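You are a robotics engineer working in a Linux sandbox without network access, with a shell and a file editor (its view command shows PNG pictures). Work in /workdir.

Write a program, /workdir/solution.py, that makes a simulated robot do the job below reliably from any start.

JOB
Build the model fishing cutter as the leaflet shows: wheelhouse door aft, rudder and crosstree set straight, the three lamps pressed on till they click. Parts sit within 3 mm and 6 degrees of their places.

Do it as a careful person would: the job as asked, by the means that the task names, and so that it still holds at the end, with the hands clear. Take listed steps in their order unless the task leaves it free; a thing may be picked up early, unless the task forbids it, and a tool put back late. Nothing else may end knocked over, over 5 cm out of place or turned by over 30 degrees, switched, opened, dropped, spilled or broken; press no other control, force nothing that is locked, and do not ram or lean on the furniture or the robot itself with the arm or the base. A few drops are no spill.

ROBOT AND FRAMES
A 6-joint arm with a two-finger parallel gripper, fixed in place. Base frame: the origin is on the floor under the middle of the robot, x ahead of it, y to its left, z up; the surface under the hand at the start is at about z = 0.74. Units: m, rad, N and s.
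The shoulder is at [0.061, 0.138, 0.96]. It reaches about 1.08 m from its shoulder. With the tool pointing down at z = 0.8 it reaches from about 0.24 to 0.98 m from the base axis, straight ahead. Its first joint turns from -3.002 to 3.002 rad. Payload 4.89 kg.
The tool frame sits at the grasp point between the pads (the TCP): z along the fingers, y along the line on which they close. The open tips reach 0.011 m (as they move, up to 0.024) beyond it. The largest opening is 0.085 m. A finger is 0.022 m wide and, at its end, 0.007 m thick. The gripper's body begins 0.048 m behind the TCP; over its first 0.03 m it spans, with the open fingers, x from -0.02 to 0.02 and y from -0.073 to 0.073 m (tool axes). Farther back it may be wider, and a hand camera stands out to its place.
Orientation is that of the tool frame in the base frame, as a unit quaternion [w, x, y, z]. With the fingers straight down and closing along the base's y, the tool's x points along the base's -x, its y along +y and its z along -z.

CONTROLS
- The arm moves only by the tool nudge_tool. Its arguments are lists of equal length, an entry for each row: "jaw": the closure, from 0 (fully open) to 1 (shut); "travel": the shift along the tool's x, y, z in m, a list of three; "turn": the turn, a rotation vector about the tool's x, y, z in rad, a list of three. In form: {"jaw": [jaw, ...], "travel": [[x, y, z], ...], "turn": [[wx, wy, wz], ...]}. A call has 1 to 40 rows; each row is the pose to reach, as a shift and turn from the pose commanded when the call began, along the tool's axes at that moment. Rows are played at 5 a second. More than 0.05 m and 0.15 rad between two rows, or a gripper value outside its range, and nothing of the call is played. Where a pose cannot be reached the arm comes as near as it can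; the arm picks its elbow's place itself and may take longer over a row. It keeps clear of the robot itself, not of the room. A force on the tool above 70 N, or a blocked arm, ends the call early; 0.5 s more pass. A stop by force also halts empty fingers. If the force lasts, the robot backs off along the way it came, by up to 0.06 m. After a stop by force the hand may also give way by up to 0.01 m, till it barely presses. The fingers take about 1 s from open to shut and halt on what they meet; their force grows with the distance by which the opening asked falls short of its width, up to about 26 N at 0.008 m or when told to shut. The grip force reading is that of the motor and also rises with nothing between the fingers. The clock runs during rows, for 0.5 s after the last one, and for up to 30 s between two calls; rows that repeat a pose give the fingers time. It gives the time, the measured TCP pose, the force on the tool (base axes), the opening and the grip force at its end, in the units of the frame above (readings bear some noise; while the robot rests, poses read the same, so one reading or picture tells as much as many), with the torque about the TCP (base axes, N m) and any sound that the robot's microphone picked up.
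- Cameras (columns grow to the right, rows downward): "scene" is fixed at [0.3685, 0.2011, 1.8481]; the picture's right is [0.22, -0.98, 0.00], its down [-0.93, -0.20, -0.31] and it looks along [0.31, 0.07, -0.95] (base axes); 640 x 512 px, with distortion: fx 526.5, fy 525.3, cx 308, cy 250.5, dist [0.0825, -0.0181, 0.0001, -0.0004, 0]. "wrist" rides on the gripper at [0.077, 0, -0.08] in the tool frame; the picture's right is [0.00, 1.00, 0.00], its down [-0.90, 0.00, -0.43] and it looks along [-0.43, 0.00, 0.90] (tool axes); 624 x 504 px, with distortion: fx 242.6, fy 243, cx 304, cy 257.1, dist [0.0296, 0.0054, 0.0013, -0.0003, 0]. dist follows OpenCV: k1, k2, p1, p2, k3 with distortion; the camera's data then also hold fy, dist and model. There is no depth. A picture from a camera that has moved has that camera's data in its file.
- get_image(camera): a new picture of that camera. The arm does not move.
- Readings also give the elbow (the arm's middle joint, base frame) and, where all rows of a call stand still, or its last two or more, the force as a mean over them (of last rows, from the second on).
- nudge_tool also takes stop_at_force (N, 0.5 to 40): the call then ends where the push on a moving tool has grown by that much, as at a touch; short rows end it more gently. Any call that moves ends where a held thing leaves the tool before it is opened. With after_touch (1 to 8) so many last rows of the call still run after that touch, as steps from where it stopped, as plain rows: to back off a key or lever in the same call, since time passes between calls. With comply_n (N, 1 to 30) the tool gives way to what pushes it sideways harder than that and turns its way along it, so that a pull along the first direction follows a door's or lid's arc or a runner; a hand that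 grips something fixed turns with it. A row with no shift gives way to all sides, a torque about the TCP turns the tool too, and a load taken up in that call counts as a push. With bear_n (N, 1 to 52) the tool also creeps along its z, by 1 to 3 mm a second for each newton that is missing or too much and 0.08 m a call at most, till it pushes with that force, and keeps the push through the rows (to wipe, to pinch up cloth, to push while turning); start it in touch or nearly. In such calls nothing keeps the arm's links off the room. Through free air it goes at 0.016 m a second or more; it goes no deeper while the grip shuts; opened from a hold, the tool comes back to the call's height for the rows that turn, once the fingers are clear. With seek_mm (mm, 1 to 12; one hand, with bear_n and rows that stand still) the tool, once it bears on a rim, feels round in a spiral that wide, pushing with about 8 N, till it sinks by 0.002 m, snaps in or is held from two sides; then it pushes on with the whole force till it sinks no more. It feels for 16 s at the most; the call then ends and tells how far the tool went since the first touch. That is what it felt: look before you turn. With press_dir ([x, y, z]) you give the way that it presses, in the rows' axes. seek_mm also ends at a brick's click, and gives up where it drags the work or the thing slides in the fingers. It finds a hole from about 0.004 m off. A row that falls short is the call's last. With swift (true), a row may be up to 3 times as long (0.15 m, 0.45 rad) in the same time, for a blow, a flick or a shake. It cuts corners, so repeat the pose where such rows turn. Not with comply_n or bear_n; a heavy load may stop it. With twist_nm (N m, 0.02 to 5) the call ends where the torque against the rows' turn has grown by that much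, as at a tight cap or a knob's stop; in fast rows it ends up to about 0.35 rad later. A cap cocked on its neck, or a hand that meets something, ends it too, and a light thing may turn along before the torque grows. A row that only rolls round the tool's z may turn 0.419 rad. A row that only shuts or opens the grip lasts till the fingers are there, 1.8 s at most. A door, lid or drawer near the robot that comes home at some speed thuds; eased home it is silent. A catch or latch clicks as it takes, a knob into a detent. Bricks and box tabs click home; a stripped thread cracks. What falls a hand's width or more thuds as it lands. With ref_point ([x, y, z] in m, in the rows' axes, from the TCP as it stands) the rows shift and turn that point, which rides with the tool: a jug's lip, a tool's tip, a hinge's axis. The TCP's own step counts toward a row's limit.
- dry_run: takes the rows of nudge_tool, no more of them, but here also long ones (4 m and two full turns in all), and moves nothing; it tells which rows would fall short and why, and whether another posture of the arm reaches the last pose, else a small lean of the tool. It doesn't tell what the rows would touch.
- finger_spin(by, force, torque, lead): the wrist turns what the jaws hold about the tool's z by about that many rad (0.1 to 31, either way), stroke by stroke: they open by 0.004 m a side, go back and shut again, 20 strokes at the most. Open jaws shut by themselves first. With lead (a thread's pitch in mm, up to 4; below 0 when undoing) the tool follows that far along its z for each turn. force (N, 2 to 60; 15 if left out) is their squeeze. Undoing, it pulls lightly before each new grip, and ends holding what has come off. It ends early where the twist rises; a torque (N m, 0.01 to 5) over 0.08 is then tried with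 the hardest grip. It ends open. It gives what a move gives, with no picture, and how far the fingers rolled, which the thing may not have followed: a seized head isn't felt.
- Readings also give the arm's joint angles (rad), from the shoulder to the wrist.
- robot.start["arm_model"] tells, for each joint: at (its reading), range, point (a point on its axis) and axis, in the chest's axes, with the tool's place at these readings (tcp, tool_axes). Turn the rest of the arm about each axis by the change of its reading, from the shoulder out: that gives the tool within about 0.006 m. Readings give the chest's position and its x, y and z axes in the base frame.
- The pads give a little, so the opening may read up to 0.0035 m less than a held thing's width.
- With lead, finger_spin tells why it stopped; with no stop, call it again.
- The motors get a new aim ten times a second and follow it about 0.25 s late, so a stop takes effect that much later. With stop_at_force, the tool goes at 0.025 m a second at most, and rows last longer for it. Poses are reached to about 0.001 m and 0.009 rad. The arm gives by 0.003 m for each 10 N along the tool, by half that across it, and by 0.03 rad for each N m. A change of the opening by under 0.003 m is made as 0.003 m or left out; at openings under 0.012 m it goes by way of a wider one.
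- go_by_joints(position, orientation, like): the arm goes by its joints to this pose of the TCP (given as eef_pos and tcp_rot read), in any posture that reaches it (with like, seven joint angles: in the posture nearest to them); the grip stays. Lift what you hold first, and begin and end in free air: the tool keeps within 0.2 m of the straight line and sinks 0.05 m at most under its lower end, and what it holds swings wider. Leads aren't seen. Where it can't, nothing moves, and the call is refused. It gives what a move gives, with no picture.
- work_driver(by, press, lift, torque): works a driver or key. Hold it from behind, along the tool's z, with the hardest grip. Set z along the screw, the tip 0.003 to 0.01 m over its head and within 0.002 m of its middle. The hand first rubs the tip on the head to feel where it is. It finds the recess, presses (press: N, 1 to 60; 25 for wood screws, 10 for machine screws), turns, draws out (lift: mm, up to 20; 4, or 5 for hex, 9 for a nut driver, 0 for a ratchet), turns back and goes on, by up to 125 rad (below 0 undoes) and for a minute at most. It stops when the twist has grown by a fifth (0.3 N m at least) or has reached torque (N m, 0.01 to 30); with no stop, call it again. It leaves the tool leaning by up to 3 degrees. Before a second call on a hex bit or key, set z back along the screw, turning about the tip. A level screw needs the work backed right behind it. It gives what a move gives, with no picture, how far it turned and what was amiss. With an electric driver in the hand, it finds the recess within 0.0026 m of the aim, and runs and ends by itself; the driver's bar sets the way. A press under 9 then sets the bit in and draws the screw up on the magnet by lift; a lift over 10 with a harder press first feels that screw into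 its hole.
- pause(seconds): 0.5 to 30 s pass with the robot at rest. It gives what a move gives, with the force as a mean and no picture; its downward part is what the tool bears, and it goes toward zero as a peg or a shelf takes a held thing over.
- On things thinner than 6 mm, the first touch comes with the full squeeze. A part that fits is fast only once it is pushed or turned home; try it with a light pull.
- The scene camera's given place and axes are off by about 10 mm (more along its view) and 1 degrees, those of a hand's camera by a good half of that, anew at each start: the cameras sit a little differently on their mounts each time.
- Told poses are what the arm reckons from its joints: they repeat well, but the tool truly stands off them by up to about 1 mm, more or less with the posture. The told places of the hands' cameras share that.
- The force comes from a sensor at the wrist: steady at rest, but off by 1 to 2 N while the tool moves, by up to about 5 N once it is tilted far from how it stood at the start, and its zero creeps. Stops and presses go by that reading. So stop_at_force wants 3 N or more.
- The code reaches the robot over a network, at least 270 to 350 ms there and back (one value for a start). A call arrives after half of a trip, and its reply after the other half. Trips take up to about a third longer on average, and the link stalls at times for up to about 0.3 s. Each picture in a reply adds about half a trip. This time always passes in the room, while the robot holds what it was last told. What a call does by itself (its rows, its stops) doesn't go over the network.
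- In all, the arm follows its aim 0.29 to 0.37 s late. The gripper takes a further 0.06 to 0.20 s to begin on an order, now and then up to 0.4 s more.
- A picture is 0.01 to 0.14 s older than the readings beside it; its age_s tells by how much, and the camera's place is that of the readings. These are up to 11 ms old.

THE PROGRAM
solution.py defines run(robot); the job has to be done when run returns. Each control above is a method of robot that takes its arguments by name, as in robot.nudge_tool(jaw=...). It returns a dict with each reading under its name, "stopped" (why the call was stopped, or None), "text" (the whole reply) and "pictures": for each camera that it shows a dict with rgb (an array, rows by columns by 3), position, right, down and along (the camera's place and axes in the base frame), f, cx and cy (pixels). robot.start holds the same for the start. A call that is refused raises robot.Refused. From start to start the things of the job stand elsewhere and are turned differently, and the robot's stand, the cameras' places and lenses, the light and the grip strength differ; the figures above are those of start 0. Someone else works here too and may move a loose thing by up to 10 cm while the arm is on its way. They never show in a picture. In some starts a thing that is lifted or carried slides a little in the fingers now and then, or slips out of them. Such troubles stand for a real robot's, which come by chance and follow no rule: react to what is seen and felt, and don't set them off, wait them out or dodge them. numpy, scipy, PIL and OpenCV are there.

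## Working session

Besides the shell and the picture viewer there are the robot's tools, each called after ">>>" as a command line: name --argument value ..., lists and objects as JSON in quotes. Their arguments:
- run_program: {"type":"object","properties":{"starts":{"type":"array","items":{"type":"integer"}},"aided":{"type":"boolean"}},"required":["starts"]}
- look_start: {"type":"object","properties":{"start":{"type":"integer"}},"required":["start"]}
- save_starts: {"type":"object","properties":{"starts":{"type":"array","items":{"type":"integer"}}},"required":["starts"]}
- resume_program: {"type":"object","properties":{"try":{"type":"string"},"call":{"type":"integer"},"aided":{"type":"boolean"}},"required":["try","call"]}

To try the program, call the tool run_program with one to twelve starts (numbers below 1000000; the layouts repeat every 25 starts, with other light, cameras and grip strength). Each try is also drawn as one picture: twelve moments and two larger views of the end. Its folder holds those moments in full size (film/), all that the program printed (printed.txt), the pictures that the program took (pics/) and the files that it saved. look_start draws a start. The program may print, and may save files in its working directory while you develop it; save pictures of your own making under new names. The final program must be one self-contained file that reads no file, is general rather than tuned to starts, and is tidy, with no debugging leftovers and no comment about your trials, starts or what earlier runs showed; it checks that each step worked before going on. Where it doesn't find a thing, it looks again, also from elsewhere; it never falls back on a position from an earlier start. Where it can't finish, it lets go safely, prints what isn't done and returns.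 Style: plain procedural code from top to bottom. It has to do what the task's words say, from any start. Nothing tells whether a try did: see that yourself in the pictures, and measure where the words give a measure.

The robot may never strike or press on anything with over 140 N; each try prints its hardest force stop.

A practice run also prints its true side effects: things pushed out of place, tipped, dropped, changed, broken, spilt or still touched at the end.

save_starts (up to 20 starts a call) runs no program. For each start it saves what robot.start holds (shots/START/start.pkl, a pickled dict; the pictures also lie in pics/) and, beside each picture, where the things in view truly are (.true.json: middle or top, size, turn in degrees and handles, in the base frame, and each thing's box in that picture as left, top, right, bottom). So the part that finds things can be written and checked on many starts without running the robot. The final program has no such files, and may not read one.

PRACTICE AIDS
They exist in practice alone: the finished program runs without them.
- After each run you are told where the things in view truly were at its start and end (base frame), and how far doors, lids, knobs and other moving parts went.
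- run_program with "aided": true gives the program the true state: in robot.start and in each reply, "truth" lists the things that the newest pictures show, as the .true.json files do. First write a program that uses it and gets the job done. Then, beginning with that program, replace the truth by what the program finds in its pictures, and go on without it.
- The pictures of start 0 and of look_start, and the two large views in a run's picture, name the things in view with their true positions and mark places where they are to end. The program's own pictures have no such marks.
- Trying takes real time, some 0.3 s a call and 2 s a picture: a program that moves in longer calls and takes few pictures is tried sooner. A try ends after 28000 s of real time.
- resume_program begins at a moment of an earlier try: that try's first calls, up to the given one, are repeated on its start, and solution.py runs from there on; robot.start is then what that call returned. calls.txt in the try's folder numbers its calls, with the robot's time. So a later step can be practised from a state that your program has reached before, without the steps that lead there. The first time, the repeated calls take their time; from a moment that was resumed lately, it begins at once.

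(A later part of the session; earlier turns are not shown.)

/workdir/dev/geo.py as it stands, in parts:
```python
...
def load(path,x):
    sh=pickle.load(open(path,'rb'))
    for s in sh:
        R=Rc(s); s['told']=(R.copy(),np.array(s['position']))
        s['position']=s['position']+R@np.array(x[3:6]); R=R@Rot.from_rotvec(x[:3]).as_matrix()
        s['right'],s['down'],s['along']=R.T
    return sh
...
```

```bash
cd /workdir/dev; python lv.py 010_start0 22 445 | grep -v -E "^[0-9]+ +(==.* [1-9]$|locate.*0\.[6-9])"
```

```text
22  calibrate 0.74 [3. -2.]
22  hull [753.49 380.83 740.17 0. 0. 176.38] camera [-1.25 -0.91 -3.3 0.15 -0.12 0.15] [1.32 1.38 1.49]
22 == casing attempt 0
22  plan True ((1.26), 56, 'lean', ([0., 0.]), ([636.47, 16.4 , 740.17, 0. , 0. , -70.92])) cpu 157
24  close casing 0.98 [0.21 -0.11 -0.1 0. 0. -0.17]
31  hover casing 0.9 [-0.08 0.37 0.15 0.07 -0.09 -0.01] 0.4
33  play 40 {'saf': 4} [0.2 -0.4 5.5] [0.2 0. 0.9] 56.0 stopped in row 39: F
33  lowered [0.16 -0.41 -0.24] 4
36  placed casing 0.94 [-0.09 0.57 -0.32 -0.07 -0.01 -0.28]
36  off seat [0.57 -0.32 0. 0.] False
36 == rudder attempt 0
36  plan True ((5.95), 11.6, 'lean', ([20., 23.]), ([567.74, 659.34, 811.17, -2.63, -1.62, -116.86])) cpu 193
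38  close rudder 0.87 [-0.34 0.1 -0.32 0.01 0.14 0.09]
47  hover rudder 0.84 [-0.6 0.09 -0.02 -0.2 0.21 0.26] 0.5
49  play 24 {'saf': 4} [0.3 0.6 27.1] [0.5 -2. -0.1] 12.0 stopped in row 11: F
49  lowered [0.25 0.63 20.87] 4
50  play 2 {'bear_n': 8, 'seek_mm': 3} [-1. -0.5 -21.4] [0.5 -1. 0.7] 12.0 stopped in row 2: it sank and bears again, or is held from two sides
50  sought [-0.25 0.39 -0.57]
53  placed rudder 0.98 [0.05 -0.81 0.7 0.3 -1.77 0.44]
53  off seat [0.81 0.7 0.03 0.01] False
53 == wheelhouse attempt 0
53  plan True ((1.3), 49.5, 'lean', ([8., 8.]), ([495.88, -159.37, 740.17, 0. , 0. , -70.32])) cpu 234
55  close wheelhouse 0.98 [0.65 -0.43 0.01 0. 0. 0.71]
60  play 35 [-180.2 -414.9 -82.5] [-0.3 -0.7 -0.2] 1.2 stopped in row 13: the held thing left the tool ['heard: thud'] thud
60 !! mishap: the wheelhouse slipped out
71  plan False ((4.49), 48, 'lean', ([37., 52.]), ([661.69, -82.58, 765.27, -63.82, 77.17, -77.17])) cpu 290
74  close wheelhouse 0.83 [0.07 0. 0.17 0. -0.28 0.]
81  hover wheelhouse 0.77 [0.18 0.3 -0.21 0.19 -0.27 0.25] 0.3
83  play 11 {'saf': 4} [0.9 -0. 6.1] [-1.1 -1.8 0.] 48.0 stopped in row 8: F
83  lowered [0.95 -0.12 -0.67] 4 thud
86  placed wheelhouse 0.84 [-0.49 -1.68 0. 0. 0. -0.39]
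86  plan True ((0.34), 49.5, 'lean', ([8., 8.]), ([672.83, -283.71, 740.17, -0. , 0. , 179.61])) cpu 321
88  close wheelhouse 0.92 [0.57 1.77 0.14 -0. 0. 0.58]
95  base hull 0.83 [-0.26 1.04 -0.05 0. 0. 0.47]
95  hover wheelhouse 0.38 [-0.61 0.3 0.21 0.26 1.9 0.16] 0.3
95  slid? 0.85 [0.66 0.36 5. 0.6 -1.02 0.16]
97  play 35 {'saf': 4} [0.3 0.1 6.5] [-0.2 -0.5 0.4] 50.0 stopped in row 33: F
97  lowered [0.34 0.02 -0.11] 4
100  placed wheelhouse 0.73 [-0.01 0.1 -0.2 0.01 0.34 0.33]
100  off seat [0.1 -0.2 0.01 0.01] False
100 == funnel attempt 0
100  plan True ((0.0), 20, 'lean', ([0., 0.]), ([717.41, 128.51, 740.17, 0. , 0. , 124.17])) cpu 354
102  close funnel 0.87 [-0.14 -0.01 -0.19 0. 0. -0.15]
109  carrier casing 0.85 [-81.66 0.69 81.85 0.05 0.07 -0.3]
109  hover funnel 0.83 [-0.2 0.32 0.42 0.16 -0.47 -0.01] 0.6
111  play 22 {'saf': 4} [0.1 -0.3 5.3] [-0.6 0.4 -0.3] 20.0 stopped in row 21: F
111  lowered [0.13 -0.26 -0.7] 4
114  placed funnel 0.67 [-0.07 0.37 -0.86 -0.2 0.04 0.03]
114  off seat [0.38 -0.86 0. 0.] False
114 == roof attempt 0
114  plan True ((0.66), 58, 'lean', ([8., 8.]), ([479.92, 148.05, 740.17, 0. , 0. , 57.35])) cpu 380
116  close roof 0.99 [0.1 -0.34 0.29 0. 0. 0.01]
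123  hover roof 0.09 [0.14 -0.07 0.1 0.01 -0.19 -0.11] 0.2
123  slid? 0.77 [1.06 0.35 3.29 0.06 -0.23 -0.01]
125  play 23 {'saf': 4} [-0.3 0.3 6.7] [0.3 -0.1 0.3] 58.0 stopped in row 21: F
125  lowered [-0.33 0.32 -0.27] 4
128  placed roof 0.82 [-0.58 -0.03 -0.04 0.26 -0.11 0.65]
128  off seat [0.58 -0.04 0. 0.01] False
128 == green lamp attempt 0
128  plan True ((13.18), 14.6, 'lean', ([37., 52.]), ([530.08, 242.7 , 747.22, -8.41, 117.17, 115.35])) cpu 405
130  close green lamp 0.55 [-1.98 -1.11 -0.53 -0.68 2.53 0.]
132  play 11 {'saf': 6} [0.8 20.3 28.5] [-1.3 -1.4 -0.6] 29.2 stopped in row 3: F
133 !! mishap: the fingers missed the green lamp
144  stock hull 2 0.24
144  stock red lamp 3 0.45
144  plan False ((0.29), 14.6, 'lean', ([4., 8.]), ([531.77, 242.65, 746.06, 3.06, 120.17, 128.5])) cpu 454
146  close green lamp 0.8 [1.1 -0.06 0.15 0.09 -3.9 -0.27]
153  hover green lamp 0.67 [-1.19 0.2 -0.15 -0.03 0.84 0.2] 1.0
155  play 10 {'saf': 4} [0.4 0.8 5.2] [-0.7 0.1 0.] 14.8 stopped in row 7: F
155  lowered [0.42 0.77 -1.11] 4
158  placed green lamp 0.72 [0.68 0. -2.11 -0. 0.42 0.]
158  plan True ((6.99), 14.6, 'lean', ([60., 30.]), ([430.84, -223.74, 747.22, 80.8 , 47.05, 47.05])) cpu 485
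160  close green lamp 0.7 [-0.3 -0.1 0.13 -0. 0.2 0.]
167  hover green lamp 0.47 [-0.4 0.03 0.08 0.02 -0.29 -0.01] 0.5
167  slid? 0.62 [-2.49 -0.76 3.95 -1.98 -1.95 -0.82]
169  play 22 {'saf': 4} [0.2 -0. 15.5] [0.4 -1.8 1.1] 14.8 stopped in row 10: F
169  lowered [0.19 -0.05 9.37] 4
170  play 2 {'bear_n': 8, 'seek_mm': 3} [2.5 2.1 -9.7] [0. -1.1 2.8] 14.8 stopped in row 2: it sank and bears again, or is held from two sides
170  sought [2.89 2.61 -0.01]
171  play 17 {'saf': 25} [0.2 0.7 14.1] [-1. -1.3 24.3] 14.8 ['heard: snap'] snap
171  lowered [3.69 3.8 -2.44] 25 snap
174  placed green lamp 0.58 [0.05 -0.68 0.34 0.4 -0.4 0.03]
174  off seat [0.68 0.34 0.01 0.] False
177  play 33 {'saf': 35} [0.1 0. 22.6] [-3.4 -2.4 3.2] 0.0 stopped in row 33: F
177  pressed [0.1 0.03 0.6]
178  off seat [0.68 0.34 0.01 0.] False
181  play 34 {'saf': 35} [-0.2 0.2 22.6] [-3.8 -1.9 3.8] 0.0 stopped in row 34: F
181  pressed [-0.2 0.23 0.6]
182  off seat [0.68 0.34 0.01 0.] False
182 == red lamp attempt 0
182  plan False ((0.39), 14.6, 'lean', ([7., 8.]), ([643.28, 515.8 , 747.22, 91.09, -13.5 , -36.62])) cpu 577
184  close red lamp 0.66 [0.07 -0.05 1.12 -0.34 1.26 0.]
191  hover red lamp 0.51 [-1.97 -0.02 -0.23 -0.01 0.7 0.1] 1.7
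191  slid? 0.66 [-3.6 -0.33 -0.7 -1.05 5.15 -0.54]
193  play 11 {'saf': 4} [-0.1 0. 5.9] [-0.6 -0.1 -0.3] 14.8 stopped in row 7: F
193  lowered [-0.16 0.01 -0.69] 4
196  placed red lamp 0.7 [0.77 0.21 1.25 0.88 -3.27 0.]
196  plan True ((7.13), 14.6, 'lean', ([60., 30.]), ([433.42, 343.61, 747.22, 87.59, 20.72, -2.66])) cpu 603
199  close red lamp 0.67 [0.61 0.11 0.02 0.22 -0.84 -0.]
207  hover red lamp 0.47 [0.52 0.05 0.17 -0.01 -0.31 0.01] 0.4
207  slid? 0.59 [0.68 0.03 2.22 -0.05 -4.07 0.03]
209  play 22 {'saf': 4} [0.9 -0.4 18.1] [-0.1 -0.8 0.3] 14.8 stopped in row 8: F
209  lowered [0.92 -0.35 12.07] 4
210  play 2 {'bear_n': 8, 'seek_mm': 3} [0.9 1.8 -9.8] [0.1 -0.7 1.9] 14.8 stopped in row 2: it sank and bears again, or is held from two sides
210  sought [2.32 1.83 2.57]
211  play 20 {'saf': 25} [-0.6 0. 18.4] [-3.6 -2.1 2.9] 14.8 stopped in row 18: F ['heard: snap'] snap
211  lowered [1.98 2.06 1.14] 25 snap
214  placed red lamp 0.68 [0.22 -0.95 0.16 0.27 -0.2 0.11]
214  off seat [0.98 0.16 0.01 0.] False
217  play 33 {'saf': 35} [-0.2 -0.4 22.9] [-3.5 -2.6 4.] 0.0 stopped in row 33: F
217  pressed [-0.18 -0.39 0.95]
218  off seat [0.98 0.16 0.01 0.] False
221  play 33 {'saf': 35} [-0.1 0.1 22.9] [-2.9 -1.8 3.2] 0.0 stopped in row 33: F
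221  pressed [-0.08 0.11 0.95]
222  off seat [0.98 0.16 0.01 0.] False
222 == hatch attempt 0
222  plan True ((1.8), 56, 'lean', ([0., 0.]), ([602.44, 250.34, 740.17, -0. , -0. , -97.8])) cpu 673
224  close hatch 0.83 [-0.09 -0.14 -0.41 0. 0. -0.06]
231  hover hatch 0.96 [0.18 0.27 -0.27 0.07 0.16 0.17] 0.4
233  play 17 {'saf': 4} [-0.5 -0.1 6.5] [0.1 -0.9 0.4] 56.0 stopped in row 15: F
233  lowered [-0.53 -0.17 0.34] 4
236  placed hatch 0.97 [-0.53 0.04 -0.66 0.21 1.03 -0.11]
236  off seat [0.53 -0.66 0.02 0.] False
236 == box attempt 0
236  plan True ((0.37), 48, 'lean', ([8., 8.]), ([682.51, 225.21, 740.17, 0. , 0. , 9.6])) cpu 696
238  close box 0.06 [3.25 -2.2 0.26 0. 0. -9.92]
238 !! mishap: the box is not where it was
248  plan True ((0.37), 48, 'lean', ([8., 8.]), ([615.35, 258.87, 740.17, 0. , 0. , 6.09])) cpu 723
251  close box 0.89 [0.17 0.02 0.21 0. 0. -0.16]
258  hover box 0.57 [1.07 0.24 -0.33 0.17 -0.46 0.01] 1.0
260  play 14 {'saf': 4} [0.2 0.2 10.3] [-0.9 0. -0.7] 48.0 stopped in row 8: F
260  lowered [0.21 0.17 4.11] 4
261  play 2 {'bear_n': 8, 'seek_mm': 3} [0. 0.7 -3.9] [-2.7 -0.9 -0.3] 48.0 stopped in row 2: it sank and bears again, or is held from two sides
261  sought [0.04 0.69 0.23]
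264  placed box 0.75 [0.51 0.54 -0.11 -0.25 -1.02 0.38]
264  off seat [0.74 -0.11 0.02 0.01] False
264 == capstan attempt 0
264  plan True ((0.0), 24, 'lean', ([0., 0.]), ([458.16, 483.72, 740.17, 0. , 0. , 144.75])) cpu 767
266  close capstan 0.61 [-0.02 -0.09 0.01 0. 0. 1.61]
273  hover capstan 0.44 [0.12 0.17 0.19 0.13 0.41 -0.] 0.4
273  slid? 0.54 [5.9 0.42 -8.14 0.68 8.07 -0.41]
275  play 22 {'saf': 4} [0.9 0.4 27.9] [-0.7 -0.4 0.3] 22.0 stopped in row 3: F
275  lowered [0.99 0.45 21.85] 4
276  play 2 {'bear_n': 8, 'seek_mm': 3} [5.5 1.1 -15.6] [-0.4 -0.6 0.7] 22.0 stopped in row 2: it sank and bears again, or is held from two sides
276  sought [6.84 1.84 6.14]
277  play 10 {'saf': 4} [0. 0. 12.5] [-0.4 -0.4 0.6] 22.0 stopped in row 2: F
277  lowered [6.84 1.84 6.14] 4
278  play 2 {'bear_n': 8, 'seek_mm': 3} [1.6 -1.6 0.1] [-0.4 -0.6 0.6] 22.0 stopped in row 2: it sank and bears again, or is held from two sides
278  sought [8.43 0.05 6.27]
279  play 10 {'saf': 4} [0.2 -0.3 12.5] [0.2 -0.7 0.3] 22.0 stopped in row 2: F
279  lowered [8.58 -0.27 6.28] 4
282  hover capstan 0.23 [0.33 0.07 -0.08 -0.03 -0.07 0.] 0.3
282  slid? 0.53 [-3.08 0.07 1.09 -0.96 0.77 0.76]
284  play 21 {'saf': 4} [-0.4 -0.5 28.2] [-0.2 -0.9 -0.2] 22.0 stopped in row 3: F
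284  lowered [-0.42 -0.55 21.22] 4
285  play 2 {'bear_n': 8, 'seek_mm': 3} [-5.2 -2.2 -15.7] [-0.8 -1.7 1.2] 22.0 stopped in row 2: it sank and bears again, or is held from two sides
285  sought [-5.49 -2.78 5.5]
286  play 12 {'saf': 4} [0. 0.1 12.] [-0.7 -1.3 0.6] 22.0 stopped in row 4: F
286  lowered [-5.49 -2.68 5.5] 4
287  play 2 {'bear_n': 8, 'seek_mm': 3} [-0.3 -2.2 0.] [-0.5 -3.7 0.4] 22.0 stopped in row 2: it sank and bears again, or is held from two sides
287  sought [-5.66 -4.54 5.47]
288  play 12 {'saf': 4} [0. 0. 12.] [-0.5 -2. -0.3] 22.0 stopped in row 4: F
288  lowered [-5.67 -4.49 5.47] 4
291  hover capstan 0.48 [-0.09 -0.07 0.13 -0.16 0.16 0.03] 0.1
291  slid? 0.5 [-3.27 -0.04 4.83 -0.31 2.18 0.05]
293  play 22 {'saf': 4} [0.3 0.2 27.] [-0.7 -1.4 0.] 22.0 stopped in row 4: F
293  lowered [0.24 0.23 20.89] 4
294  play 2 {'bear_n': 8, 'seek_mm': 3} [-3.5 -0.3 0.2] [1.6 -5.1 8.7] 22.0
294  sought [-3. -0.2 21.07]
295  play 2 {'bear_n': 8, 'seek_mm': 3} [-1.8 -3. -15.9] [-0.5 -1.3 1.1] 22.0 stopped in row 2: it sank and bears again, or is held from two sides
295  sought [-5.28 -2.55 5.19]
296  play 12 {'saf': 4} [0. 0. 12.] [-0.9 -1.4 0.4] 22.0 stopped in row 4: F
296  lowered [-5.28 -2.55 5.19] 4
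299  hover capstan 0.42 [-0.15 -0.01 0.18 -0.07 0.19 0.01] 0.2
299  slid? 0.53 [-3.14 -0.15 4.58 -0.27 2.24 0.63]
301  play 22 {'saf': 4} [0.2 0.3 24.] [-0.1 -1.1 0.2] 22.0 stopped in row 7: F
301  lowered [0.21 0.25 17.35] 4
302  play 2 {'bear_n': 8, 'seek_mm': 3} [-2.3 -1.2 -16.1] [0.4 -1.4 1.] 22.0 stopped in row 2: it sank and bears again, or is held from two sides
302  sought [-2.34 -1.03 1.25]
305  placed capstan 0.78 [-0.04 -0.22 -0.42 0.05 0.65 -0.48]
305  off seat [0.22 -0.42 0.01 0.] False
305 == box attempt 0
305  plan True ((0.62), 48, 'lean', ([0., 1.]), ([740.07, -67.4 , 740.17, 0. , 0. , 161.36])) cpu 959
307  close box 0.89 [-0.34 0.05 0.31 0. 0. -0.01]
314  carrier box 0.44 [54.69 -0.66 84.32 -2.11 0.47 -179.04]
314  hover box 0.54 [0.52 0.29 -0.13 0.16 -0.8 0.05] 0.4
314  slid? 0.52 [1.07 0.34 -0.63 0.4 -0.89 0.28]
316  play 15 {'saf': 4} [0.3 -0.2 5.4] [-0.3 -0.3 0.2] 48.0 stopped in row 13: F
316  lowered [0.33 -0.2 -0.86] 4
319  placed box 0.7 [-0.16 -0.05 -0.53 -0.21 -0.01 0.1]
319  off seat [0.17 -0.53 0. 0.] False
319 == lifebuoy attempt 0
319  plan True ((1.45), 33, 'lean', ([0., 1.]), ([555.66, 497.27, 740.17, 0. , 0. , 70.35])) cpu 997
321  close lifebuoy 0.66 [-0.65 -1.45 1.36 0. 0. -1.62]
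328  carrier hatch 0.8 [4.98 -0.28 85.7 0.15 0.85 -0.19]
328  hover lifebuoy 0.58 [0.14 0.26 0.04 0.12 -0.06 -0.13] 0.3
330  play 21 {'saf': 4} [0.3 0. 9.4] [-0.8 -0.8 0.2] 32.4 stopped in row 14: F
330  lowered [0.32 0.08 2.89] 4
333  placed lifebuoy 0.52 [1.06 -0.71 1.49 -0.54 -0.23 0.6]
333  off seat [1.27 1.49 0.01 0.] False
333 == mizzen mast attempt 0
333  plan True ((1.97), 11.6, 'lean', ([14., 15.]), ([668.45, 607.73, 752.21, -1.46, -0.9 , -116.91])) cpu 1025
335  close mizzen mast 0.62 [-0.74 2.19 0.1 1.35 0.15 0.71]
342  hover mizzen mast 0.7 [-0.08 0.31 0.03 0.02 0.06 0.37] 0.2
344  play 25 {'saf': 4} [-0.1 0.1 5.5] [0. -1.4 0.8] 12.0 stopped in row 24: F
344  lowered [0.09 -0.13 -0.9] 4
347  placed mizzen mast 0.76 [-0.51 0.98 0.47 0.34 -0.4 0.62]
347  off seat [1.1 0.47 0.01 0.01] False
347 == main mast attempt 0
347  plan True ((0.26), 11.5, 'lean', ([8., 8.]), ([719.78, 582.38, 752.08, -0. , -0. , -116.78])) cpu 1058
349  base rack 0.77 [-0.31 2.17 -0.07 0. 0. 0.1]
349  close main mast 0.62 [0.47 -0.16 0.28 0.26 -0.33 -0.05]
356  hover main mast 0.39 [-0.02 -0.08 -0.06 -0.29 -0.33 0.03] 0.3
356  slid? 0.56 [0.62 1.52 -3.16 1.46 2.61 0.94]
358  play 25 {'saf': 4} [0.1 -0.3 30.7] [-0.5 -0.9 0.5] 12.0 stopped in row 6: F
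358  lowered [0.12 -0.25 24.62] 4
359  play 2 {'bear_n': 8, 'seek_mm': 3} [0.4 -2.4 -1.5] [0.4 0.8 5.9] 11.6
359  sought [2.09 -1.82 23.13]
360  play 2 {'bear_n': 8, 'seek_mm': 3} [0.1 -3. -1.6] [-0.6 1.3 6.5] 11.6
360  sought [1.44 -4.31 21.54]
363  hover main mast 0.34 [-0.74 -0.03 -0.11 -0.34 0.08 0.05] 0.7
363  slid? 0.62 [-2.68 0.28 -3.65 0.39 4.74 0.38]
365  play 25 {'saf': 4} [-0.3 0.3 31.4] [0.1 -0.8 1.] 11.6 stopped in row 6: F
365  lowered [-0.28 0.34 25.3] 4
366  play 2 {'bear_n': 8, 'seek_mm': 3} [-1.8 -0.6 -1.4] [0.1 -1.8 8.7] 11.6
366  sought [-0.95 0.14 23.93]
367  play 2 {'bear_n': 8, 'seek_mm': 3} [1.9 1.6 -1.1] [-1.6 -3. 8.6] 12.0
367  sought [-0.41 1.8 22.81]
370  hover main mast 0.49 [-0.15 -0.12 -0.01 -0.19 -0.08 0.05] 0.2
370  slid? 0.57 [1.12 -0.26 -1.76 -0.55 -4.14 0.14]
372  play 25 {'saf': 4} [-0.1 0. 30.2] [-0.6 -1.4 0.9] 12.0 stopped in row 6: F
372  lowered [0.17 -0.11 23.88] 4
373  play 2 {'bear_n': 8, 'seek_mm': 3} [1. 0.4 -21.1] [-0.7 -1.4 0.7] 12.0 stopped in row 2: it sank and bears again, or is held from two sides
373  sought [1.09 -0.39 2.77]
376  placed main mast 0.54 [0.34 -0.59 0.3 0.03 0.06 0.04]
376  off seat [0.68 0.3 0. 0.] False
376 == flag attempt 0
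376  plan True ((2.34), 14, 'lean', ([20., 22.]), ([621.07, 632.33, 766.01, -2.57, -1.58, -116.66])) cpu 1268
378  close flag 0.72 [-0.76 -0.48 0.23 -0.09 0.46 -0.95]
385  carrier mizzen mast 0.73 [-154.7 1.39 82.88 0.58 -0.57 0.74]
385  hover flag 0.34 [-1.03 0.58 -0.23 0.22 0.31 -0.26] 1.1
385  slid? 0.48 [-6.84 0.96 -0.66 0.53 -3.03 -0.39]
387  play 24 {'saf': 4} [0.2 0.3 24.8] [0. -1. 1.6] 14.0 stopped in row 9: F
387  lowered [0.16 0.28 18.1] 4
388  play 2 {'bear_n': 8, 'seek_mm': 3} [0.3 -2.6 -0.8] [0.5 -1.1 8.6] 14.0
388  sought [0.78 -2.34 17.41]
389  play 2 {'bear_n': 8, 'seek_mm': 3} [-0.2 -2.5 0.] [-0.2 -1. 7.7] 14.0
389  sought [0.53 -4.92 17.39]
392  carrier mizzen mast 0.57 [-155.97 1.36 82.49 -0.2 0.13 1.74]
392  hover flag 0.43 [0.03 0.19 -0.04 0.09 0.08 -0.25] 0.3
392  slid? 0.48 [0.56 0.16 0.24 -0.33 -1.87 -0.17]
394  play 24 {'saf': 4} [-0.6 0.6 7.4] [-0.7 -1.3 1.4] 14.0 stopped in row 21: F
394  lowered [-0.59 0.59 0.55] 4
397  placed flag 0.43 [-0.98 1.67 0.31 -0.37 0.02 -0.02]
397  off seat [1.94 0.31 0.01 0.] False
397 == crosstree attempt 0
397  plan True ((0.34), 68, 'lean', ([0., 0.]), ([464.81, -64.69, 740.17, 0. , 0. , -79.67])) cpu 1392
399  close crosstree 1.0 [-0.17 0.31 0.12 0. 0. 0.22]
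406  carrier main mast 0.7 [95.85 -0.14 82.73 0.19 0.34 45.11]
406  hover crosstree 0.64 [0.05 0.19 -0.22 0.19 -0.37 -0.21] 0.3
408  play 27 {'saf': 4} [0.8 0.2 4.6] [-0.9 -0.4 0.1] 68.0 stopped in row 27: F
408  lowered [0.75 0.18 -1.46] 4
411  placed crosstree 0.84 [-0.32 0.46 0.36 0.12 -0.89 -0.18]
411  off seat [0.56 0.36 0.02 0.] False
411 == yellow lamp attempt 0
411  plan True ((6.87), 14.6, 'lean', ([60., 30.]), ([494.21, 45.48, 747.22, 75.88, 50.85, 29.48])) cpu 1429
413  close yellow lamp 0.69 [0.13 -0.04 0.13 -0.45 1.67 0.]
420  carrier main mast 0.63 [95.02 0.61 82.88 0.4 1.05 45.09]
420  hover yellow lamp 0.44 [-0.61 0.07 0.19 -0.02 -0.07 0.01] 0.7
420  slid? 0.64 [-2.92 -0.04 3.92 -0.19 -0.84 1.07]
422  play 22 {'saf': 4} [-0.3 0.3 14.] [0.4 -2. 1.4] 14.8 stopped in row 12: F
422  lowered [-0.33 0.26 7.6] 4
423  play 2 {'bear_n': 8, 'seek_mm': 3} [0.2 -2.7 -0.4] [0.4 -0.9 7.4] 14.8
423  sought [0.23 -2.24 7.46]
424  play 11 {'saf': 4} [0.4 -0.1 13.2] [0.3 -1.9 0.4] 14.8 stopped in row 3: F
424  lowered [0.47 -2.32 7.09] 4
425  play 2 {'bear_n': 8, 'seek_mm': 3} [-1.8 -0.1 -1.4] [-0.1 -1.6 7.7] 14.8
425  sought [-1.31 -2.29 5.74]
426  lowered [-1.55 -2.75 -6.93] 4
427  lowered [-2.29 -2.82 -20.72] 25
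428  play 4 [0. 0. 0.] [0.3 -1.3 1.] 24.0 ['heard: thud'] thud
430  placed yellow lamp 0.15 [0.26 -0.94 0.82 0.15 0.15 -0.]
430 !! mishap: the yellow lamp did not stay
441  plan False None cpu 1599
441 !! mishap: there is no room to grip the yellow lamp
```

```bash
cd /workdir/dev; python lv.py 010_start3 22 500 | grep -v -E "^[0-9]+ +(==.* [1-9]$)" | cut -c1-170 | tail -n +18
```

```text
22  locate yellow lamp 0.77 [478.09 -389.39 747.98 90.78 -18.9 -41.75]
22 == casing attempt 0
22  plan True ((1.14), 56, 'lean', ([0., 0.]), ([267.25, -809.96, 740.93, -0. , -0. , -169.89])) cpu 163
26  close casing 0.96 [-0.35 -0.66 0.1 0. 0. -0.12]
33  hover casing 0.9 [-0.11 0.16 0.13 -0.36 0.01 -0.02] 0.3
35  play 40 {'saf': 4} [-0.1 0.4 6.4] [-0.3 -0.3 0.2] 56.0 stopped in row 38: F
35  lowered [-0.25 0.42 -0.06] 4
38  placed casing 0.97 [0.15 -0.16 -0.35 0.05 -0.33 -0.]
38  off seat [0.22 -0.35 0.01 0.] False
38 == rudder attempt 0
38  plan True ((1.09), 11.6, 'lean', ([3., 0.]), ([675.31, -308.32, 811.93, -3.24, -1.06, -143.85])) cpu 204
41  close rudder 0.99 [-0.76 -0.42 -0.43 0.7 -0.05 0.32]
48  hover rudder 0.54 [-0.04 0.24 -0.02 0.12 -0.28 0.19] 0.3
48  slid? 0.77 [-1.05 0.39 2.29 -0.43 -3.1 1.22]
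50  play 24 {'saf': 4} [0.6 -0. 26.2] [-0.1 2. 1.2] 12.0 stopped in row 11: F
50  lowered [0.6 0.13 19.66] 4
51  play 2 {'bear_n': 8, 'seek_mm': 3} [0.4 3.9 -22.2] [0. -0.6 0.5] 12.0 stopped in row 2: it sank and bears again, or is held from two sides
51  sought [0.32 2.31 -2.13]
54  placed rudder 0.88 [-0.44 -0.71 -0.07 0.45 -1.3 1.77]
54  off seat [0.84 -0.07 0.02 0.03] False
54 == wheelhouse attempt 0
54  plan True ((0.48), 49.5, 'lean', ([0., 0.]), ([300.88, -582.57, 740.93, -0. , -0. , -148.64])) cpu 240
57  close wheelhouse 0.94 [0.31 -0.51 0.1 0. 0. 0.1]
64  hover wheelhouse 0.83 [0.11 0.17 0.06 -0.07 -0.05 0.02] 0.2
66  play 36 {'saf': 4} [0.5 0.1 6.5] [-0.2 0. 0.5] 50.1 stopped in row 33: F
66  lowered [0.42 -0.05 -0.37] 4
69  placed wheelhouse 0.65 [-0.54 0.59 -0.13 0.02 -0.04 0.6]
69  off seat [0.8 -0.13 0. 0.01] False
69 == funnel attempt 0
69  plan True ((0.08), 20, 'lean', ([0., 0.]), ([364.59, -530.72, 740.93, -0. , -0. , -99.64])) cpu 273
71  close funnel 0.86 [-0.16 0.15 -0.14 0. 0. -0.51]
78  carrier casing 0.82 [-81.5 -0.11 81.77 0.13 -0.34 0.08]
78  hover funnel 0.82 [-0.13 0.14 0.34 -0.08 -0.59 -0.] 0.6
80  play 23 {'saf': 4} [0.6 -0.1 6.1] [-0.6 -0.3 0.7] 18.5 stopped in row 21: F
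80  lowered [0.48 -0.16 -0.43] 4
83  placed funnel 0.81 [-0.1 0.32 -0.58 0.04 -0.12 -0.83]
83  off seat [0.33 -0.58 0. 0.] False
83 == roof attempt 0
83  plan True ((1.12), 58, 'lean', ([0., 0.]), ([173.92, -879.02, 740.93, 0. , 0. , -13.58])) cpu 301
85  close roof 0.98 [0.32 0.76 0.39 0. 0. 0.08]
92  hover roof 0.64 [-0.56 0.15 -0.28 0.06 0. -0.09] 0.6
94  play 23 {'saf': 4} [-0. 0.2 6.4] [-0.7 -0.1 0.4] 58.0 stopped in row 21: F
94  lowered [0.01 0.14 -0.13] 4
97  placed roof 0.94 [-0.03 0.2 -0.6 -0.28 0.43 -0.29]
97  off seat [0.2 -0.6 0.01 0.01] False
97 == green lamp attempt 0
97  plan True ((7.99), 14.6, 'lean', ([52., 37.]), ([498.76, -295.4 , 747.98, 58.88, 74.87, 57.08])) cpu 330
100  close green lamp 0.6 [0.31 0.04 0.31 -0.43 1.62 0.]
105 !! mishap: the fingers missed the green lamp
116  locate green lamp 0.73 [489.46 -356. 747.98 18.77 105.93 97.46]
116  plan True ((6.95), 14.6, 'lean', ([60., 30.]), ([489.46, -356. , 747.98, 18.77, 105.93, 97.46])) cpu 366
118  close green lamp 0.64 [0.56 0.15 0.73 0.32 -1.19 -0.]
125  base hull 0.89 [-1.02 -1.01 0.48 0. 0. 0.08]
125  hover green lamp 0.64 [0.72 0.07 0.11 0.01 -0.48 -0.] 0.5
127  play 22 {'saf': 4} [-0.2 0.1 13.] [-0.1 0.2 -0.8] 14.8 stopped in row 12: F
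127  lowered [-0.3 -0.02 6.74] 4
128  play 2 {'bear_n': 8, 'seek_mm': 3} [1.6 0.9 -6.1] [-3.8 0.7 6.4] 14.8
128  sought [2.07 0.71 0.98]
129  play 18 {'saf': 25} [0. -0.7 10.1] [-4.5 0.6 24.9] 14.8 ['heard: snap'] snap
129  lowered [2.66 -0.65 -6.44] 25 snap
132  base hull 0.89 [-1.48 3.8 0. 0. 0. 1.97]
132  placed green lamp 0.55 [0.43 -0.72 0.32 0.53 0.12 -0.04]
132  off seat [0.84 0.32 0.01 0.] False
135  play 33 {'saf': 35} [0. -0.3 19.8] [-0.3 -0.5 3.6] 0.0 stopped in row 32: F
135  pressed [0. -0.31 -2.22]
136  off seat [0.84 0.32 0.01 0.] False
139  play 34 {'saf': 35} [0.2 0.1 19.9] [0.2 -0.1 3.2] 0.0 stopped in row 32: F
139  pressed [0.2 0.09 -2.12]
140  off seat [0.84 0.32 0.01 0.] False
140 == red lamp attempt 0
140  plan True ((9.03), 14.6, 'lean', ([52., 37.]), ([538.63, -231.74, 747.98, 90.88, -0.45, -23.96])) cpu 450
142  close red lamp 0.62 [-0.06 -0.89 -0.92 -0.21 0.78 -0.]
149  hover red lamp 0.66 [-0.26 0.11 0.11 -0.04 -0.4 0.03] 0.5
151  play 22 {'saf': 4} [-0.2 -0.9 8.6] [-1.1 -1.2 2.7] 15.2 stopped in row 17: F
151  lowered [-0.19 -0.93 2.32] 4
152  play 19 {'saf': 25} [-0.1 0.1 17.] [-1.9 -1.6 4.5] 15.2 stopped in row 16: F ['heard: snap'] snap
152  lowered [-0.43 -1.08 0.48] 25 snap
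155  placed red lamp 0.8 [0.1 -1.08 0.75 0.01 -0.43 -0.16]
155  off seat [1.08 0.75 0.01 0.] False
158  play 33 {'saf': 35} [0.5 -0.9 19.8] [-1.9 1.6 3.8] 0.0 stopped in row 33: F
158  pressed [0.48 -0.87 -2.16]
159  off seat [1.08 0.75 0.01 0.] False
162  play 33 {'saf': 35} [0.4 -0.7 20.1] [-0.6 0.6 2.5] 0.0 stopped in row 32: F
162  pressed [0.38 -0.67 -1.86]
163  off seat [1.08 0.75 0.01 0.] False
163 == hatch attempt 0
163  plan True ((1.88), 56, 'lean', ([0., 0.]), ([64.06, -730.23, 740.93, 0. , 0. , 29.06])) cpu 515
165  close hatch 0.82 [0.85 1.3 -0.48 0. 0. 0.5]
172  hover hatch 0.85 [-0.42 0.13 -0.03 -0.33 -0.06 0.21] 0.5
174  play 18 {'saf': 4} [-0.4 -0.1 6.5] [-0.6 -0.8 0.4] 56.0 stopped in row 14: F
174  lowered [-0.48 -0.22 -0.23] 4
177  placed hatch 0.93 [-0.26 0.01 -0.81 -0.8 -0.25 -0.09]
177  off seat [0.26 -0.81 0.01 0.] False
177 == box attempt 0
177  plan True ((1.17), 48, 'lean', ([8., 8.]), ([562.16, -773.84, 740.93, -0. , -0. , -98.91])) cpu 548
179  close box 0.92 [-0.49 0.05 0.44 0. 0. -0.5]
186  hover box 0.69 [0.08 0.26 -0.2 0.04 -0.9 0.11] 0.4
188  play 16 {'saf': 4} [0.8 -0.7 10.6] [-0.8 -0.4 0.5] 48.0 stopped in row 7: F
188  lowered [0.73 -0.61 3.84] 4
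189  play 2 {'bear_n': 8, 'seek_mm': 3} [-1.5 1.2 -4.6] [-0.1 -1.5 0.5] 48.0 stopped in row 2: it sank and bears again, or is held from two sides
189  sought [-0.89 0.27 -0.74]
192  placed box 0.78 [-0.11 -0.53 -0.6 0.2 -0.38 0.44]
192  off seat [0.54 -0.6 0.01 0.01] False
192 == capstan attempt 0
192  plan True ((0.21), 24, 'lean', ([0., 0.]), ([590.27, -706.6 , 740.93, 0. , 0. , 16.26])) cpu 580
194  close capstan 0.67 [0.33 0.13 -0.01 0. 0. -1.67]
201  hover capstan 0.42 [0. 0.04 0.01 0.2 0.06 -0.] 0.0
201  slid? 0.56 [-1.6 0.24 2.85 -0.57 -8.02 -1.]
203  play 22 {'saf': 4} [0.4 -0.4 19.7] [-0.3 -0.7 0.6] 23.7 stopped in row 11: F
203  lowered [0.42 -0.37 12.76] 4
204  play 2 {'bear_n': 8, 'seek_mm': 3} [-1.8 -3.8 -18.2] [-0.4 -0.8 0.1] 22.4 stopped in row 2: it sank and bears again, or is held from two sides
204  sought [-0.83 -4.51 -5.42]
207  placed capstan 0.63 [0.11 0.65 -0.12 0.41 0.28 -0.34]
207  off seat [0.66 -0.12 0.01 0.] False
207 == box attempt 0
207  plan True ((1.83), 28, 'lean', ([8., 8.]), ([340.54, -878.3 , 740.93, 0. , 0. , 154.16])) cpu 614
209  close box 0.94 [0.27 -0.06 0.41 0. 0. -0.09]
216  carrier box 0.41 [55.23 0.13 84.05 0.28 -0.45 0.31]
216  hover box 0.59 [0.3 0.34 -0.12 0.25 -0.32 0.04] 0.3
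218  play 15 {'saf': 4} [-0.1 -0.9 9.7] [-0.6 -0.4 0.1] 27.9 stopped in row 9: F
218  lowered [-0.1 -0.91 3.19] 4
219  play 2 {'bear_n': 8, 'seek_mm': 3} [0.9 2.9 -4.1] [0.2 -2. 1.2] 27.9 stopped in row 2: it sank and bears again, or is held from two sides
219  sought [0.45 1.79 -0.92]
222  placed box 0.72 [-1.13 -1.91 0.29 0.17 0.57 -0.64]
222  off seat [2.22 0.29 0.01 0.01] False
222 == lifebuoy attempt 0
222  plan True ((1.46), 33, 'lean', ([0., 1.]), ([327.48, -470.39, 740.93, 0. , 0. , 135.55])) cpu 654
224  close lifebuoy 0.59 [-0.16 -1.08 0.58 0. 0. 0.18]
231  carrier hatch 0.96 [5.8 0.68 85.56 0.02 -1.18 179.94]
231  hover lifebuoy 0.52 [0.15 0.24 -0.13 0.05 -0.3 0.11] 0.3
231  slid? 0.68 [3.86 0.48 -4.75 1.3 -0.83 0.2]
233  play 20 {'saf': 4} [0.2 -0.3 26.9] [-0.2 -0.4 -0.2] 31.6 stopped in row 3: F
233  lowered [0.25 -0.2 20.83] 4
234  play 2 {'bear_n': 8, 'seek_mm': 3} [-0.9 2.3 -8.9] [-0.7 -0.3 1.1] 31.6 stopped in row 2: it sank and bears again, or is held from two sides
234  sought [-0.68 2.16 11.94]
235  play 13 {'saf': 4} [0. 0.1 17.9] [-0.3 -0.7 0.9] 31.6 stopped in row 4: F
235  lowered [-0.68 2.26 11.84] 4
236  play 2 {'bear_n': 8, 'seek_mm': 3} [-2.3 2.6 -6.1] [1.2 -1.8 0.6] 31.2 stopped in row 2: it sank and bears again, or is held from two sides
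236  sought [-2.71 4.77 5.73]
237  play 12 {'saf': 4} [0.2 -0.1 11.8] [0.2 -1.1 0.3] 31.2 stopped in row 4: F
237  lowered [-2.51 4.67 5.53] 4
240  play 27 {'saf': 4} [0.3 0.1 6.3] [-0.4 -1. 0.] 31.2 stopped in row 26: F
251  stock hull 2 0.24
251  locate hull 0.52 [475.46 -603.6 741.42 -0. -0. -132.93]
265  locate hull 0.67 [475.08 -604. 740.93 -0. -0. -132.91]
265  locate lifebuoy 0.95 [196.72 -784.73 740.93 -0. -0. -157.88]
265  plan True ((1.47), 33, 'lean', ([0., 1.]), ([196.72, -784.73, 740.93, -0. , -0. , -157.88])) cpu 812
267  close lifebuoy 0.59 [-0.58 0.05 1.39 0. 0. -0.21]
274  carrier hatch 0.87 [6.65 0.3 85.54 0.16 1.01 -179.72]
274  hover lifebuoy 0.56 [-0.07 0.25 -0.16 0.06 -0.61 -0.08] 0.4
276  play 21 {'saf': 4} [0.1 0.1 9.4] [-0.1 -0.4 -0.1] 32.4 stopped in row 14: F
276  lowered [0.13 0.1 3.36] 4
277  play 2 {'bear_n': 8, 'seek_mm': 3} [2.6 2.1 -1.1] [-0.8 -2. -0.3] 31.2 stopped in row 2: it sank and bears again, or is held from two sides
277  sought [2.45 2.05 2.26]
280  placed lifebuoy 0.5 [-1.12 -0.04 0.56 0.74 -1.09 2.07]
280  off seat [1.12 0.56 0.02 0.] False
280 == mizzen mast attempt 0
280  plan True ((0.72), 11.6, 'lean', ([1., 0.]), ([745.78, -399.14, 753.68, -1.82, -0.57, -145.39])) cpu 862
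282  close mizzen mast 0.58 [8.14 3.42 1.13 2.04 -3.87 1.33]
289  hover mizzen mast 0.47 [-0.08 0.22 -0.03 -0.01 0.13 0.21] 0.1
289  slid? 0.58 [-1.54 0.21 0.95 0.09 -3.46 -0.46]
291  play 22 {'saf': 4} [0.2 0.3 5.5] [-0.1 -1.2 0.2] 12.0 stopped in row 20: F
291  lowered [0.16 0.34 -0.76] 4
294  placed mizzen mast 0.63 [0.23 0.74 0.83 0.51 -1.02 1.15]
294  off seat [0.78 0.83 0.02 0.02] False
294 == main mast attempt 0
294  plan True ((0.0), 11.5, 'lean', ([0., 0.]), ([777.9 , -446.76, 753.59, -0. , -0. , -145.34])) cpu 893
296  base rack 0.75 [-1.47 3.06 -0.26 0. 0. 0.28]
296  close main mast 0.7 [0.02 0.26 0.36 0.54 -0.35 0.08]
303  hover main mast 0.67 [-0.36 0.17 0.04 -0.16 0.18 -0.] 0.4
305  play 22 {'saf': 4} [0.2 -0.1 6.5] [0.2 -1. 0.2] 11.6 stopped in row 19: F
305  lowered [0.37 0.08 0.1] 4
308  placed main mast 0.68 [-0.06 0.19 0.33 0.42 -0.05 0.08]
308  off seat [0.2 0.33 0.01 0.] False
308 == flag attempt 0
308  plan True ((0.87), 14, 'lean', ([3., 1.]), ([716.24, -355.97, 767.33, -3.19, -1. , -145.03])) cpu 923
310  close flag 0.72 [-0.82 -0.36 -0.14 0.87 -0.05 -0.04]
317  carrier mizzen mast 0.66 [-154.19 0.79 82.87 0.54 -1.09 1.08]
317  hover flag 0.72 [0.04 -0.13 0.23 -0.36 -0.51 0.33] 0.2
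319  play 24 {'saf': 4} [0. -0.1 22.3] [-0.1 -0.6 0.7] 14.0 stopped in row 11: F
319  lowered [0.03 -0.05 16.06] 4
320  play 2 {'bear_n': 8, 'seek_mm': 3} [0.5 0.4 -18.] [-0.2 -0.9 1.4] 14.0 stopped in row 2: it sank and bears again, or is held from two sides
320  sought [0.62 0.31 -1.94]
323  placed flag 0.77 [-1.05 -0.52 0.69 -0.8 -1.9 -1.29]
323  off seat [1.17 0.69 0.04 0.02] False
323 == crosstree attempt 0
323  plan True ((0.6), 68, 'lean', ([0., 0.]), ([137.86, -607.37, 740.93, 0. , 0. , 12.98])) cpu 958
326  close crosstree 0.99 [-0.19 -0.08 0.08 0. 0. -0.03]
333  carrier main mast 0.67 [96.69 0.4 82.41 0.68 -0.87 -45.02]
333  hover crosstree 0.87 [0.25 0.15 -0.04 0.06 0.22 -0.07] 0.3
335  play 29 {'saf': 4} [0.3 0.2 6.6] [-0.8 -0.9 1.1] 68.0 stopped in row 27: F
335  lowered [0.31 0.16 -0.28] 4
338  placed crosstree 0.96 [-0.52 -0.16 -0.44 0.13 -0.93 0.25]
338  off seat [0.54 -0.44 0.02 0.] False
338 == yellow lamp attempt 0
338  plan True ((6.91), 14.6, 'lean', ([60., 31.]), ([477.31, -389.26, 747.98, 90.98, -15.93, -38.94])) cpu 991
339  play 19 [1.2 0. 12.9] [-2.3 1.7 -2.4] 29.3 stopped in row 19: the force on the tool passed its limit at 70 N (the readings are from after the stop)
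339 !! mishap: the hand did not reach the part
340  plan True ((6.91), 14.6, 'lean', ([60., 31.]), ([477.31, -389.26, 747.98, 90.98, -15.93, -38.94])) cpu 995
341 !! mishap: the hand did not reach the part
342  plan True ((6.91), 14.6, 'lean', ([60., 31.]), ([477.31, -389.26, 747.98, 90.98, -15.93, -38.94])) cpu 999
343  play 3 [0.5 -0.8 13.9] [-2.1 1.5 -2.8] 29.3 stopped in row 3: the force on the tool passed its limit at 70 N (the readings are from after the stop)
343 !! mishap: the hand did not reach the part
344  plan True ((6.91), 14.6, 'lean', ([60., 31.]), ([477.31, -389.26, 747.98, 90.98, -15.93, -38.94])) cpu 1002
345  play 4 [0.4 -0.6 14.] [-2.2 1.5 -2.2] 29.3 stopped in row 4: the force on the tool passed its limit at 70 N (the readings are from after the stop)
345 !! mishap: the hand did not reach the part
346  plan True ((6.91), 14.6, 'lean', ([60., 31.]), ([477.31, -389.26, 747.98, 90.98, -15.93, -38.94])) cpu 1005
347  play 4 [-0.4 0.6 12.6] [-2.4 1.8 -2.2] 29.3 stopped in row 4: the force on the tool passed its limit at 70 N (the readings are from after the stop)
347 !! mishap: the hand did not reach the part
348  plan True ((6.91), 14.6, 'lean', ([60., 31.]), ([477.31, -389.26, 747.98, 90.98, -15.93, -38.94])) cpu 1007
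349  play 4 [-0.7 -0.8 1.6] [-2.4 2.3 -1.8] 29.3 stopped in row 4: the force on the tool passed its limit at 70 N (the readings are from after the stop)
350  close yellow lamp 0.62 [1.09 0.23 -0.38 1.13 -4.24 -0.]
357  carrier main mast 0.59 [96.05 0.95 82.16 1.28 -0.26 -44.94]
357  hover yellow lamp 0.43 [-0.51 0.08 -0.08 0.01 0.06 -0.01] 0.5
357  slid? 0.82 [-13.79 0.87 11.93 0.79 14.67 -1.24]
359  lowered [-0.14 0.02 -5.92] 4
360  lowered [-0.14 -0.08 -16.72] 25
363  placed yellow lamp 0.46 [0.42 0.29 -0.44 -0.24 0. -0.]
363  off seat [0.51 -0.44 0. 0.] False
366  pressed [-0.21 -0.87 -14.11]
367  play 7 [-0. 0. -7.9] [-0.5 -0.8 -1.3] 0.0 ['heard: thud'] thud
367  off seat [0.51 -0.44 0. 0.] False
370  pressed [-0.01 -0.57 -14.31]
371  off seat [0.51 -0.44 0. 0.] False
390  inspect casing 4 0.74 [0.56 0.09 0.01 0.]
390  inspect rudder 4 0.79 [0.5 0.71 0.06 0.07]
390  inspect wheelhouse 0 1 [0.8 -0.13 0. 0.01]
390  inspect funnel 4 0.85 [0.99 -0.1 0.02 0.]
390  inspect roof 4 0.72 [0.25 0.51 0.01 0.01]
390  inspect green lamp 4 0.67 [0.34 1.62 0. 0.]
390  inspect red lamp 4 0.79 [0.26 1.57 0.01 0.]
390  inspect hatch 4 0.68 [0.27 1.63 0.01 0.]
390  inspect box 4 0.59 [2.34 -2.55 0.03 0.01]
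390  inspect capstan 4 0.71 [0.11 0.54 0. 0.]
390  inspect upper box 4 0.75 [3.31 1.33 0.03 0.02]
390  inspect lifebuoy 4 0.87 [1.55 0.6 0.01 0.]
390  inspect mizzen mast 4 0.64 [0.44 0.96 0.03 0.]
390  inspect main mast 4 0.65 [0.46 0.14 0.01 0.]
390  inspect flag 4 0.77 [0.71 -0.79 0.09 0.01]
390  inspect crosstree 4 0.87 [0.5 0.27 0. 0.02]
390  inspect yellow lamp 4 0.22 [3.25 0.85 0.03 0.]
390 == rudder attempt 0
390  off seat [0.5 0.71 0.06 0.07] False
390  plan True ((7.14), 11.6, 'lean', ([33., 30.]), ([606.7 , -461.96, 817.53, -3.77, -1.99, -128.81])) cpu 1133
393  close rudder 0.76 [0.14 0.77 0.36 0.3 0.39 0.76]
398  play 8 {'saf': 4} [0.1 -0.1 7.5] [-0.5 -2. 0.6] 12.0 stopped in row 5: F
398  lowered [0.11 -0.37 1.2] 4
401  placed rudder 0.8 [0.02 -0.29 0.58 0.38 -2.02 -0.66]
401  off seat [0.29 0.58 0.04 0.01] False
401 == box attempt 0
401  off seat [2.34 -2.55 0.03 0.01] False
401  plan False None cpu 1169
401 !! mishap: there is no room to grip the box
410  locate box 0.55 [434.98 -641.38 823.12 -0.29 2.36 48.49]
410  locate yellow lamp 0.77 [546.79 -751.81 747.98 34.8 96.17 83.89]
410  off seat [4.2 -2.41 0.04 0.02] False
410  plan False None cpu 1224
410 !! mishap: there is no room to grip the box
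421  locate box 0.53 [434.98 -641.38 823.12 -0.29 2.36 48.49]
435  locate box 0.55 [437.87 -643.15 827.31 6.2 -11.13 -130.44]
435  off seat [1.51 1.78 0.18 0.04] False
435  plan False None cpu 1358
435 !! mishap: there is no room to grip the box
444  locate box 0.62 [440.38 -643.94 823.36 4.06 1.41 -132.33]
444  off seat [2.77 -2.17 0.06 0.01] False
444 == box attempt 0
444  off seat [3.31 1.33 0.03 0.02] False
444  plan True ((2.83), 48, 'lean', ([10., 12.]), ([438.57, -641.57, 843.45, 5.09, 3.16, -133.49])) cpu 1410
447  close box 0.8 [0.98 0.21 0.27 0.14 -3.75 -0.54]
452  play 9 {'saf': 4} [-0.2 -0.1 9.] [-1.6 1.4 1.7] 48.0 stopped in row 4: F
452  lowered [-0.43 0.62 2.36] 4
453  play 2 {'bear_n': 8, 'seek_mm': 3} [1. 7. -1.] [0.7 -0.7 8.1] 48.0
453  sought [0.74 7.99 1.35]
456  base hull 0.89 [0.62 -2.43 0.23 0. 0. -1.05]
456  placed box 0.81 [0.94 -1.39 1.36 -0.33 -2.9 -1.02]
456  off seat [1.68 1.36 0.05 0.02] False
456 == yellow lamp attempt 0
456  plan False None cpu 1483
456 !! mishap: there is no room to grip the yellow lamp
465  stock hull 3 0.55
465  locate yellow lamp 0.81 [546.48 -751.57 748.41 58.62 93.15 101.08]
465  plan False None cpu 1510
465 !! mishap: there is no room to grip the yellow lamp
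476  stock hull 3 0.5
476  locate yellow lamp 0.8 [546.52 -751.78 747.98 33.78 96.88 84.84]
476  plan True ((13.5), 14.6, 'lean', ([37., 53.]), ([546.52, -751.78, 747.98, 33.78, 96.88, 84.84])) cpu 1546
478  close yellow lamp 0.78 [0.3 0.06 0.39 0.08 -0.28 -0.]
486  carrier main mast 0.84 [95.72 0.11 83.12 -0.03 -0.23 -44.93]
486  hover yellow lamp 0.38 [0.21 -0.01 0.06 -0.01 0.12 0.01] 0.3
486  slid? 0.63 [-9. -0.37 -4.19 -1.84 -1.23 0.96]
488  play 19 {'saf': 4} [0.1 -0.6 14.3] [-0.7 -0.8 -0.1] 0.0 stopped in row 4: the held thing left the tool ['heard: thud'] thud
488 !! mishap: the yellow lamp slipped out
499  locate yellow lamp 0.67 [415.04 -713.63 831.6 32.82 -108.47 -102.55]
499  plan False None cpu 1625
499 !! mishap: there is no room to grip the yellow lamp
```

```bash
cd /workdir/dev; python - <<'EOF'
import pickle
d=pickle.load(open('/workdir/runs/010_start0/v0095.pkl','rb'))
for t in d['truth']: print(t)
EOF
cd ../runs/010_start0; ls | head -30; ls pics | head -5; ls pics | wc -l; du -sh .; df -h /workdir | tail -1
```

```text
{'name': 'cutter hull', 'centre': [0.755, 0.378, 0.821], 'size': [0.399, 0.126, 0.162], 'yaw': 177.0, 'tilt': 0, 'foot_top_z': [0.74, 0.902]}
{'name': 'engine casing', 'centre': [0.836, 0.373, 0.842], 'size': [0.1, 0.056, 0.04], 'yaw': 177.0, 'tilt': 0, 'foot_top_z': [0.822, 0.862]}
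{'name': 'wheelhouse', 'centre': [0.855, 0.373, 0.926], 'size': [0.048, 0.05, 0.04], 'yaw': 176.0, 'tilt': 0, 'foot_top_z': [0.906, 0.946]}
{'name': 'wheelhouse roof', 'centre': [0.481, 0.147, 0.744], 'size': [0.056, 0.058, 0.009], 'yaw': -123.0, 'tilt': 0, 'foot_top_z': [0.74, 0.749]}
{'name': 'funnel', 'centre': [0.718, 0.127, 0.764], 'size': [0.02, 0.02, 0.048], 'yaw': 99.0, 'tilt': 0, 'foot_top_z': [0.74, 0.788]}
{'name': 'fish hatch', 'centre': [0.603, 0.249, 0.755], 'size': [0.05, 0.056, 0.031], 'yaw': -98.0, 'tilt': 0, 'foot_top_z': [0.74, 0.771]}
{'name': 'lifebuoy', 'centre': [0.557, 0.495, 0.745], 'size': [0.033, 0.031, 0.01], 'yaw': 173.0, 'tilt': 0, 'foot_top_z': [0.74, 0.75]}
{'name': 'fish box', 'centre': [0.683, 0.224, 0.751], 'size': [0.028, 0.048, 0.023], 'yaw': 9.0, 'tilt': 0, 'foot_top_z': [0.74, 0.763]}
{'name': 'fish box', 'centre': [0.74, -0.069, 0.751], 'size': [0.028, 0.048, 0.023], 'yaw': -19.0, 'tilt': 0, 'foot_top_z': [0.74, 0.763]}
{'name': 'capstan', 'centre': [0.459, 0.483, 0.752], 'size': [0.024, 0.024, 0.025], 'yaw': -68.0, 'tilt': 0, 'foot_top_z': [0.74, 0.765]}
{'name': 'main mast', 'centre': [0.72, 0.582, 0.822], 'size': [0.012, 0.012, 0.14], 'yaw': -117.0, 'tilt': 0, 'foot_top_z': [0.752, 0.892]}
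{'name': 'crosstree', 'centre': [0.465, -0.065, 0.744], 'size': [0.014, 0.068, 0.009], 'yaw': -79.0, 'tilt': 0, 'foot_top_z': [0.74, 0.749]}
{'name': 'mizzen mast', 'centre': [0.685, 0.638, 0.82], 'size': [0.076, 0.012, 0.138], 'yaw': -117.0, 'tilt': 2, 'foot_top_z': [0.75, 0.89]}
{'name': 'danish flag', 'centre': [0.628, 0.649, 0.782], 'size': [0.05, 0.014, 0.031], 'yaw': -117.0, 'tilt': 3, 'foot_top_z': [0.765, 0.799]}
{'name': 'rudder', 'centre': [0.968, 0.367, 0.798], 'size': [0.051, 0.012, 0.074], 'yaw': 177.0, 'tilt': 3, 'foot_top_z': [0.76, 0.837]}
{'name': 'red side lamp', 'centre': [0.637, 0.503, 0.747], 'size': [0.015, 0.015, 0.024], 'yaw': -118.0, 'tilt': 90, 'foot_top_z': [0.74, 0.755]}
calls.txt
end.pkl
film
film.png
log.txt
o0024_close_casing.jpg
o0031_hover_casing.jpg
o0036_placed_casing.jpg
o0038_close_rudder.jpg
o0047_hover_rudder.jpg
o0053_placed_rudder.jpg
o0055_close_wheelhouse.jpg
o0074_close_wheelhouse.jpg
o0081_hover_wheelhouse.jpg
o0086_placed_wheelhouse.jpg
o0088_close_wheelhouse.jpg
o0095_hover_wheelhouse.jpg
o0100_placed_wheelhouse.jpg
o0102_close_funnel.jpg
o0109_hover_funnel.jpg
o0114_placed_funnel.jpg
o0116_close_roof.jpg
o0123_hover_roof.jpg
o0128_placed_roof.jpg
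o0130_close_green_lamp.jpg
o0146_close_green_lamp.jpg
o0153_hover_green_lamp.jpg
o0158_placed_green_lamp.jpg
o0160_close_green_lamp.jpg
o0167_hover_green_lamp.jpg
000_scene.json
000_scene.png
000_wrist.json
000_wrist.png
002_wrist.json
276
211M	.
/dev/vda        252G  2.6G   79G   4% /
```

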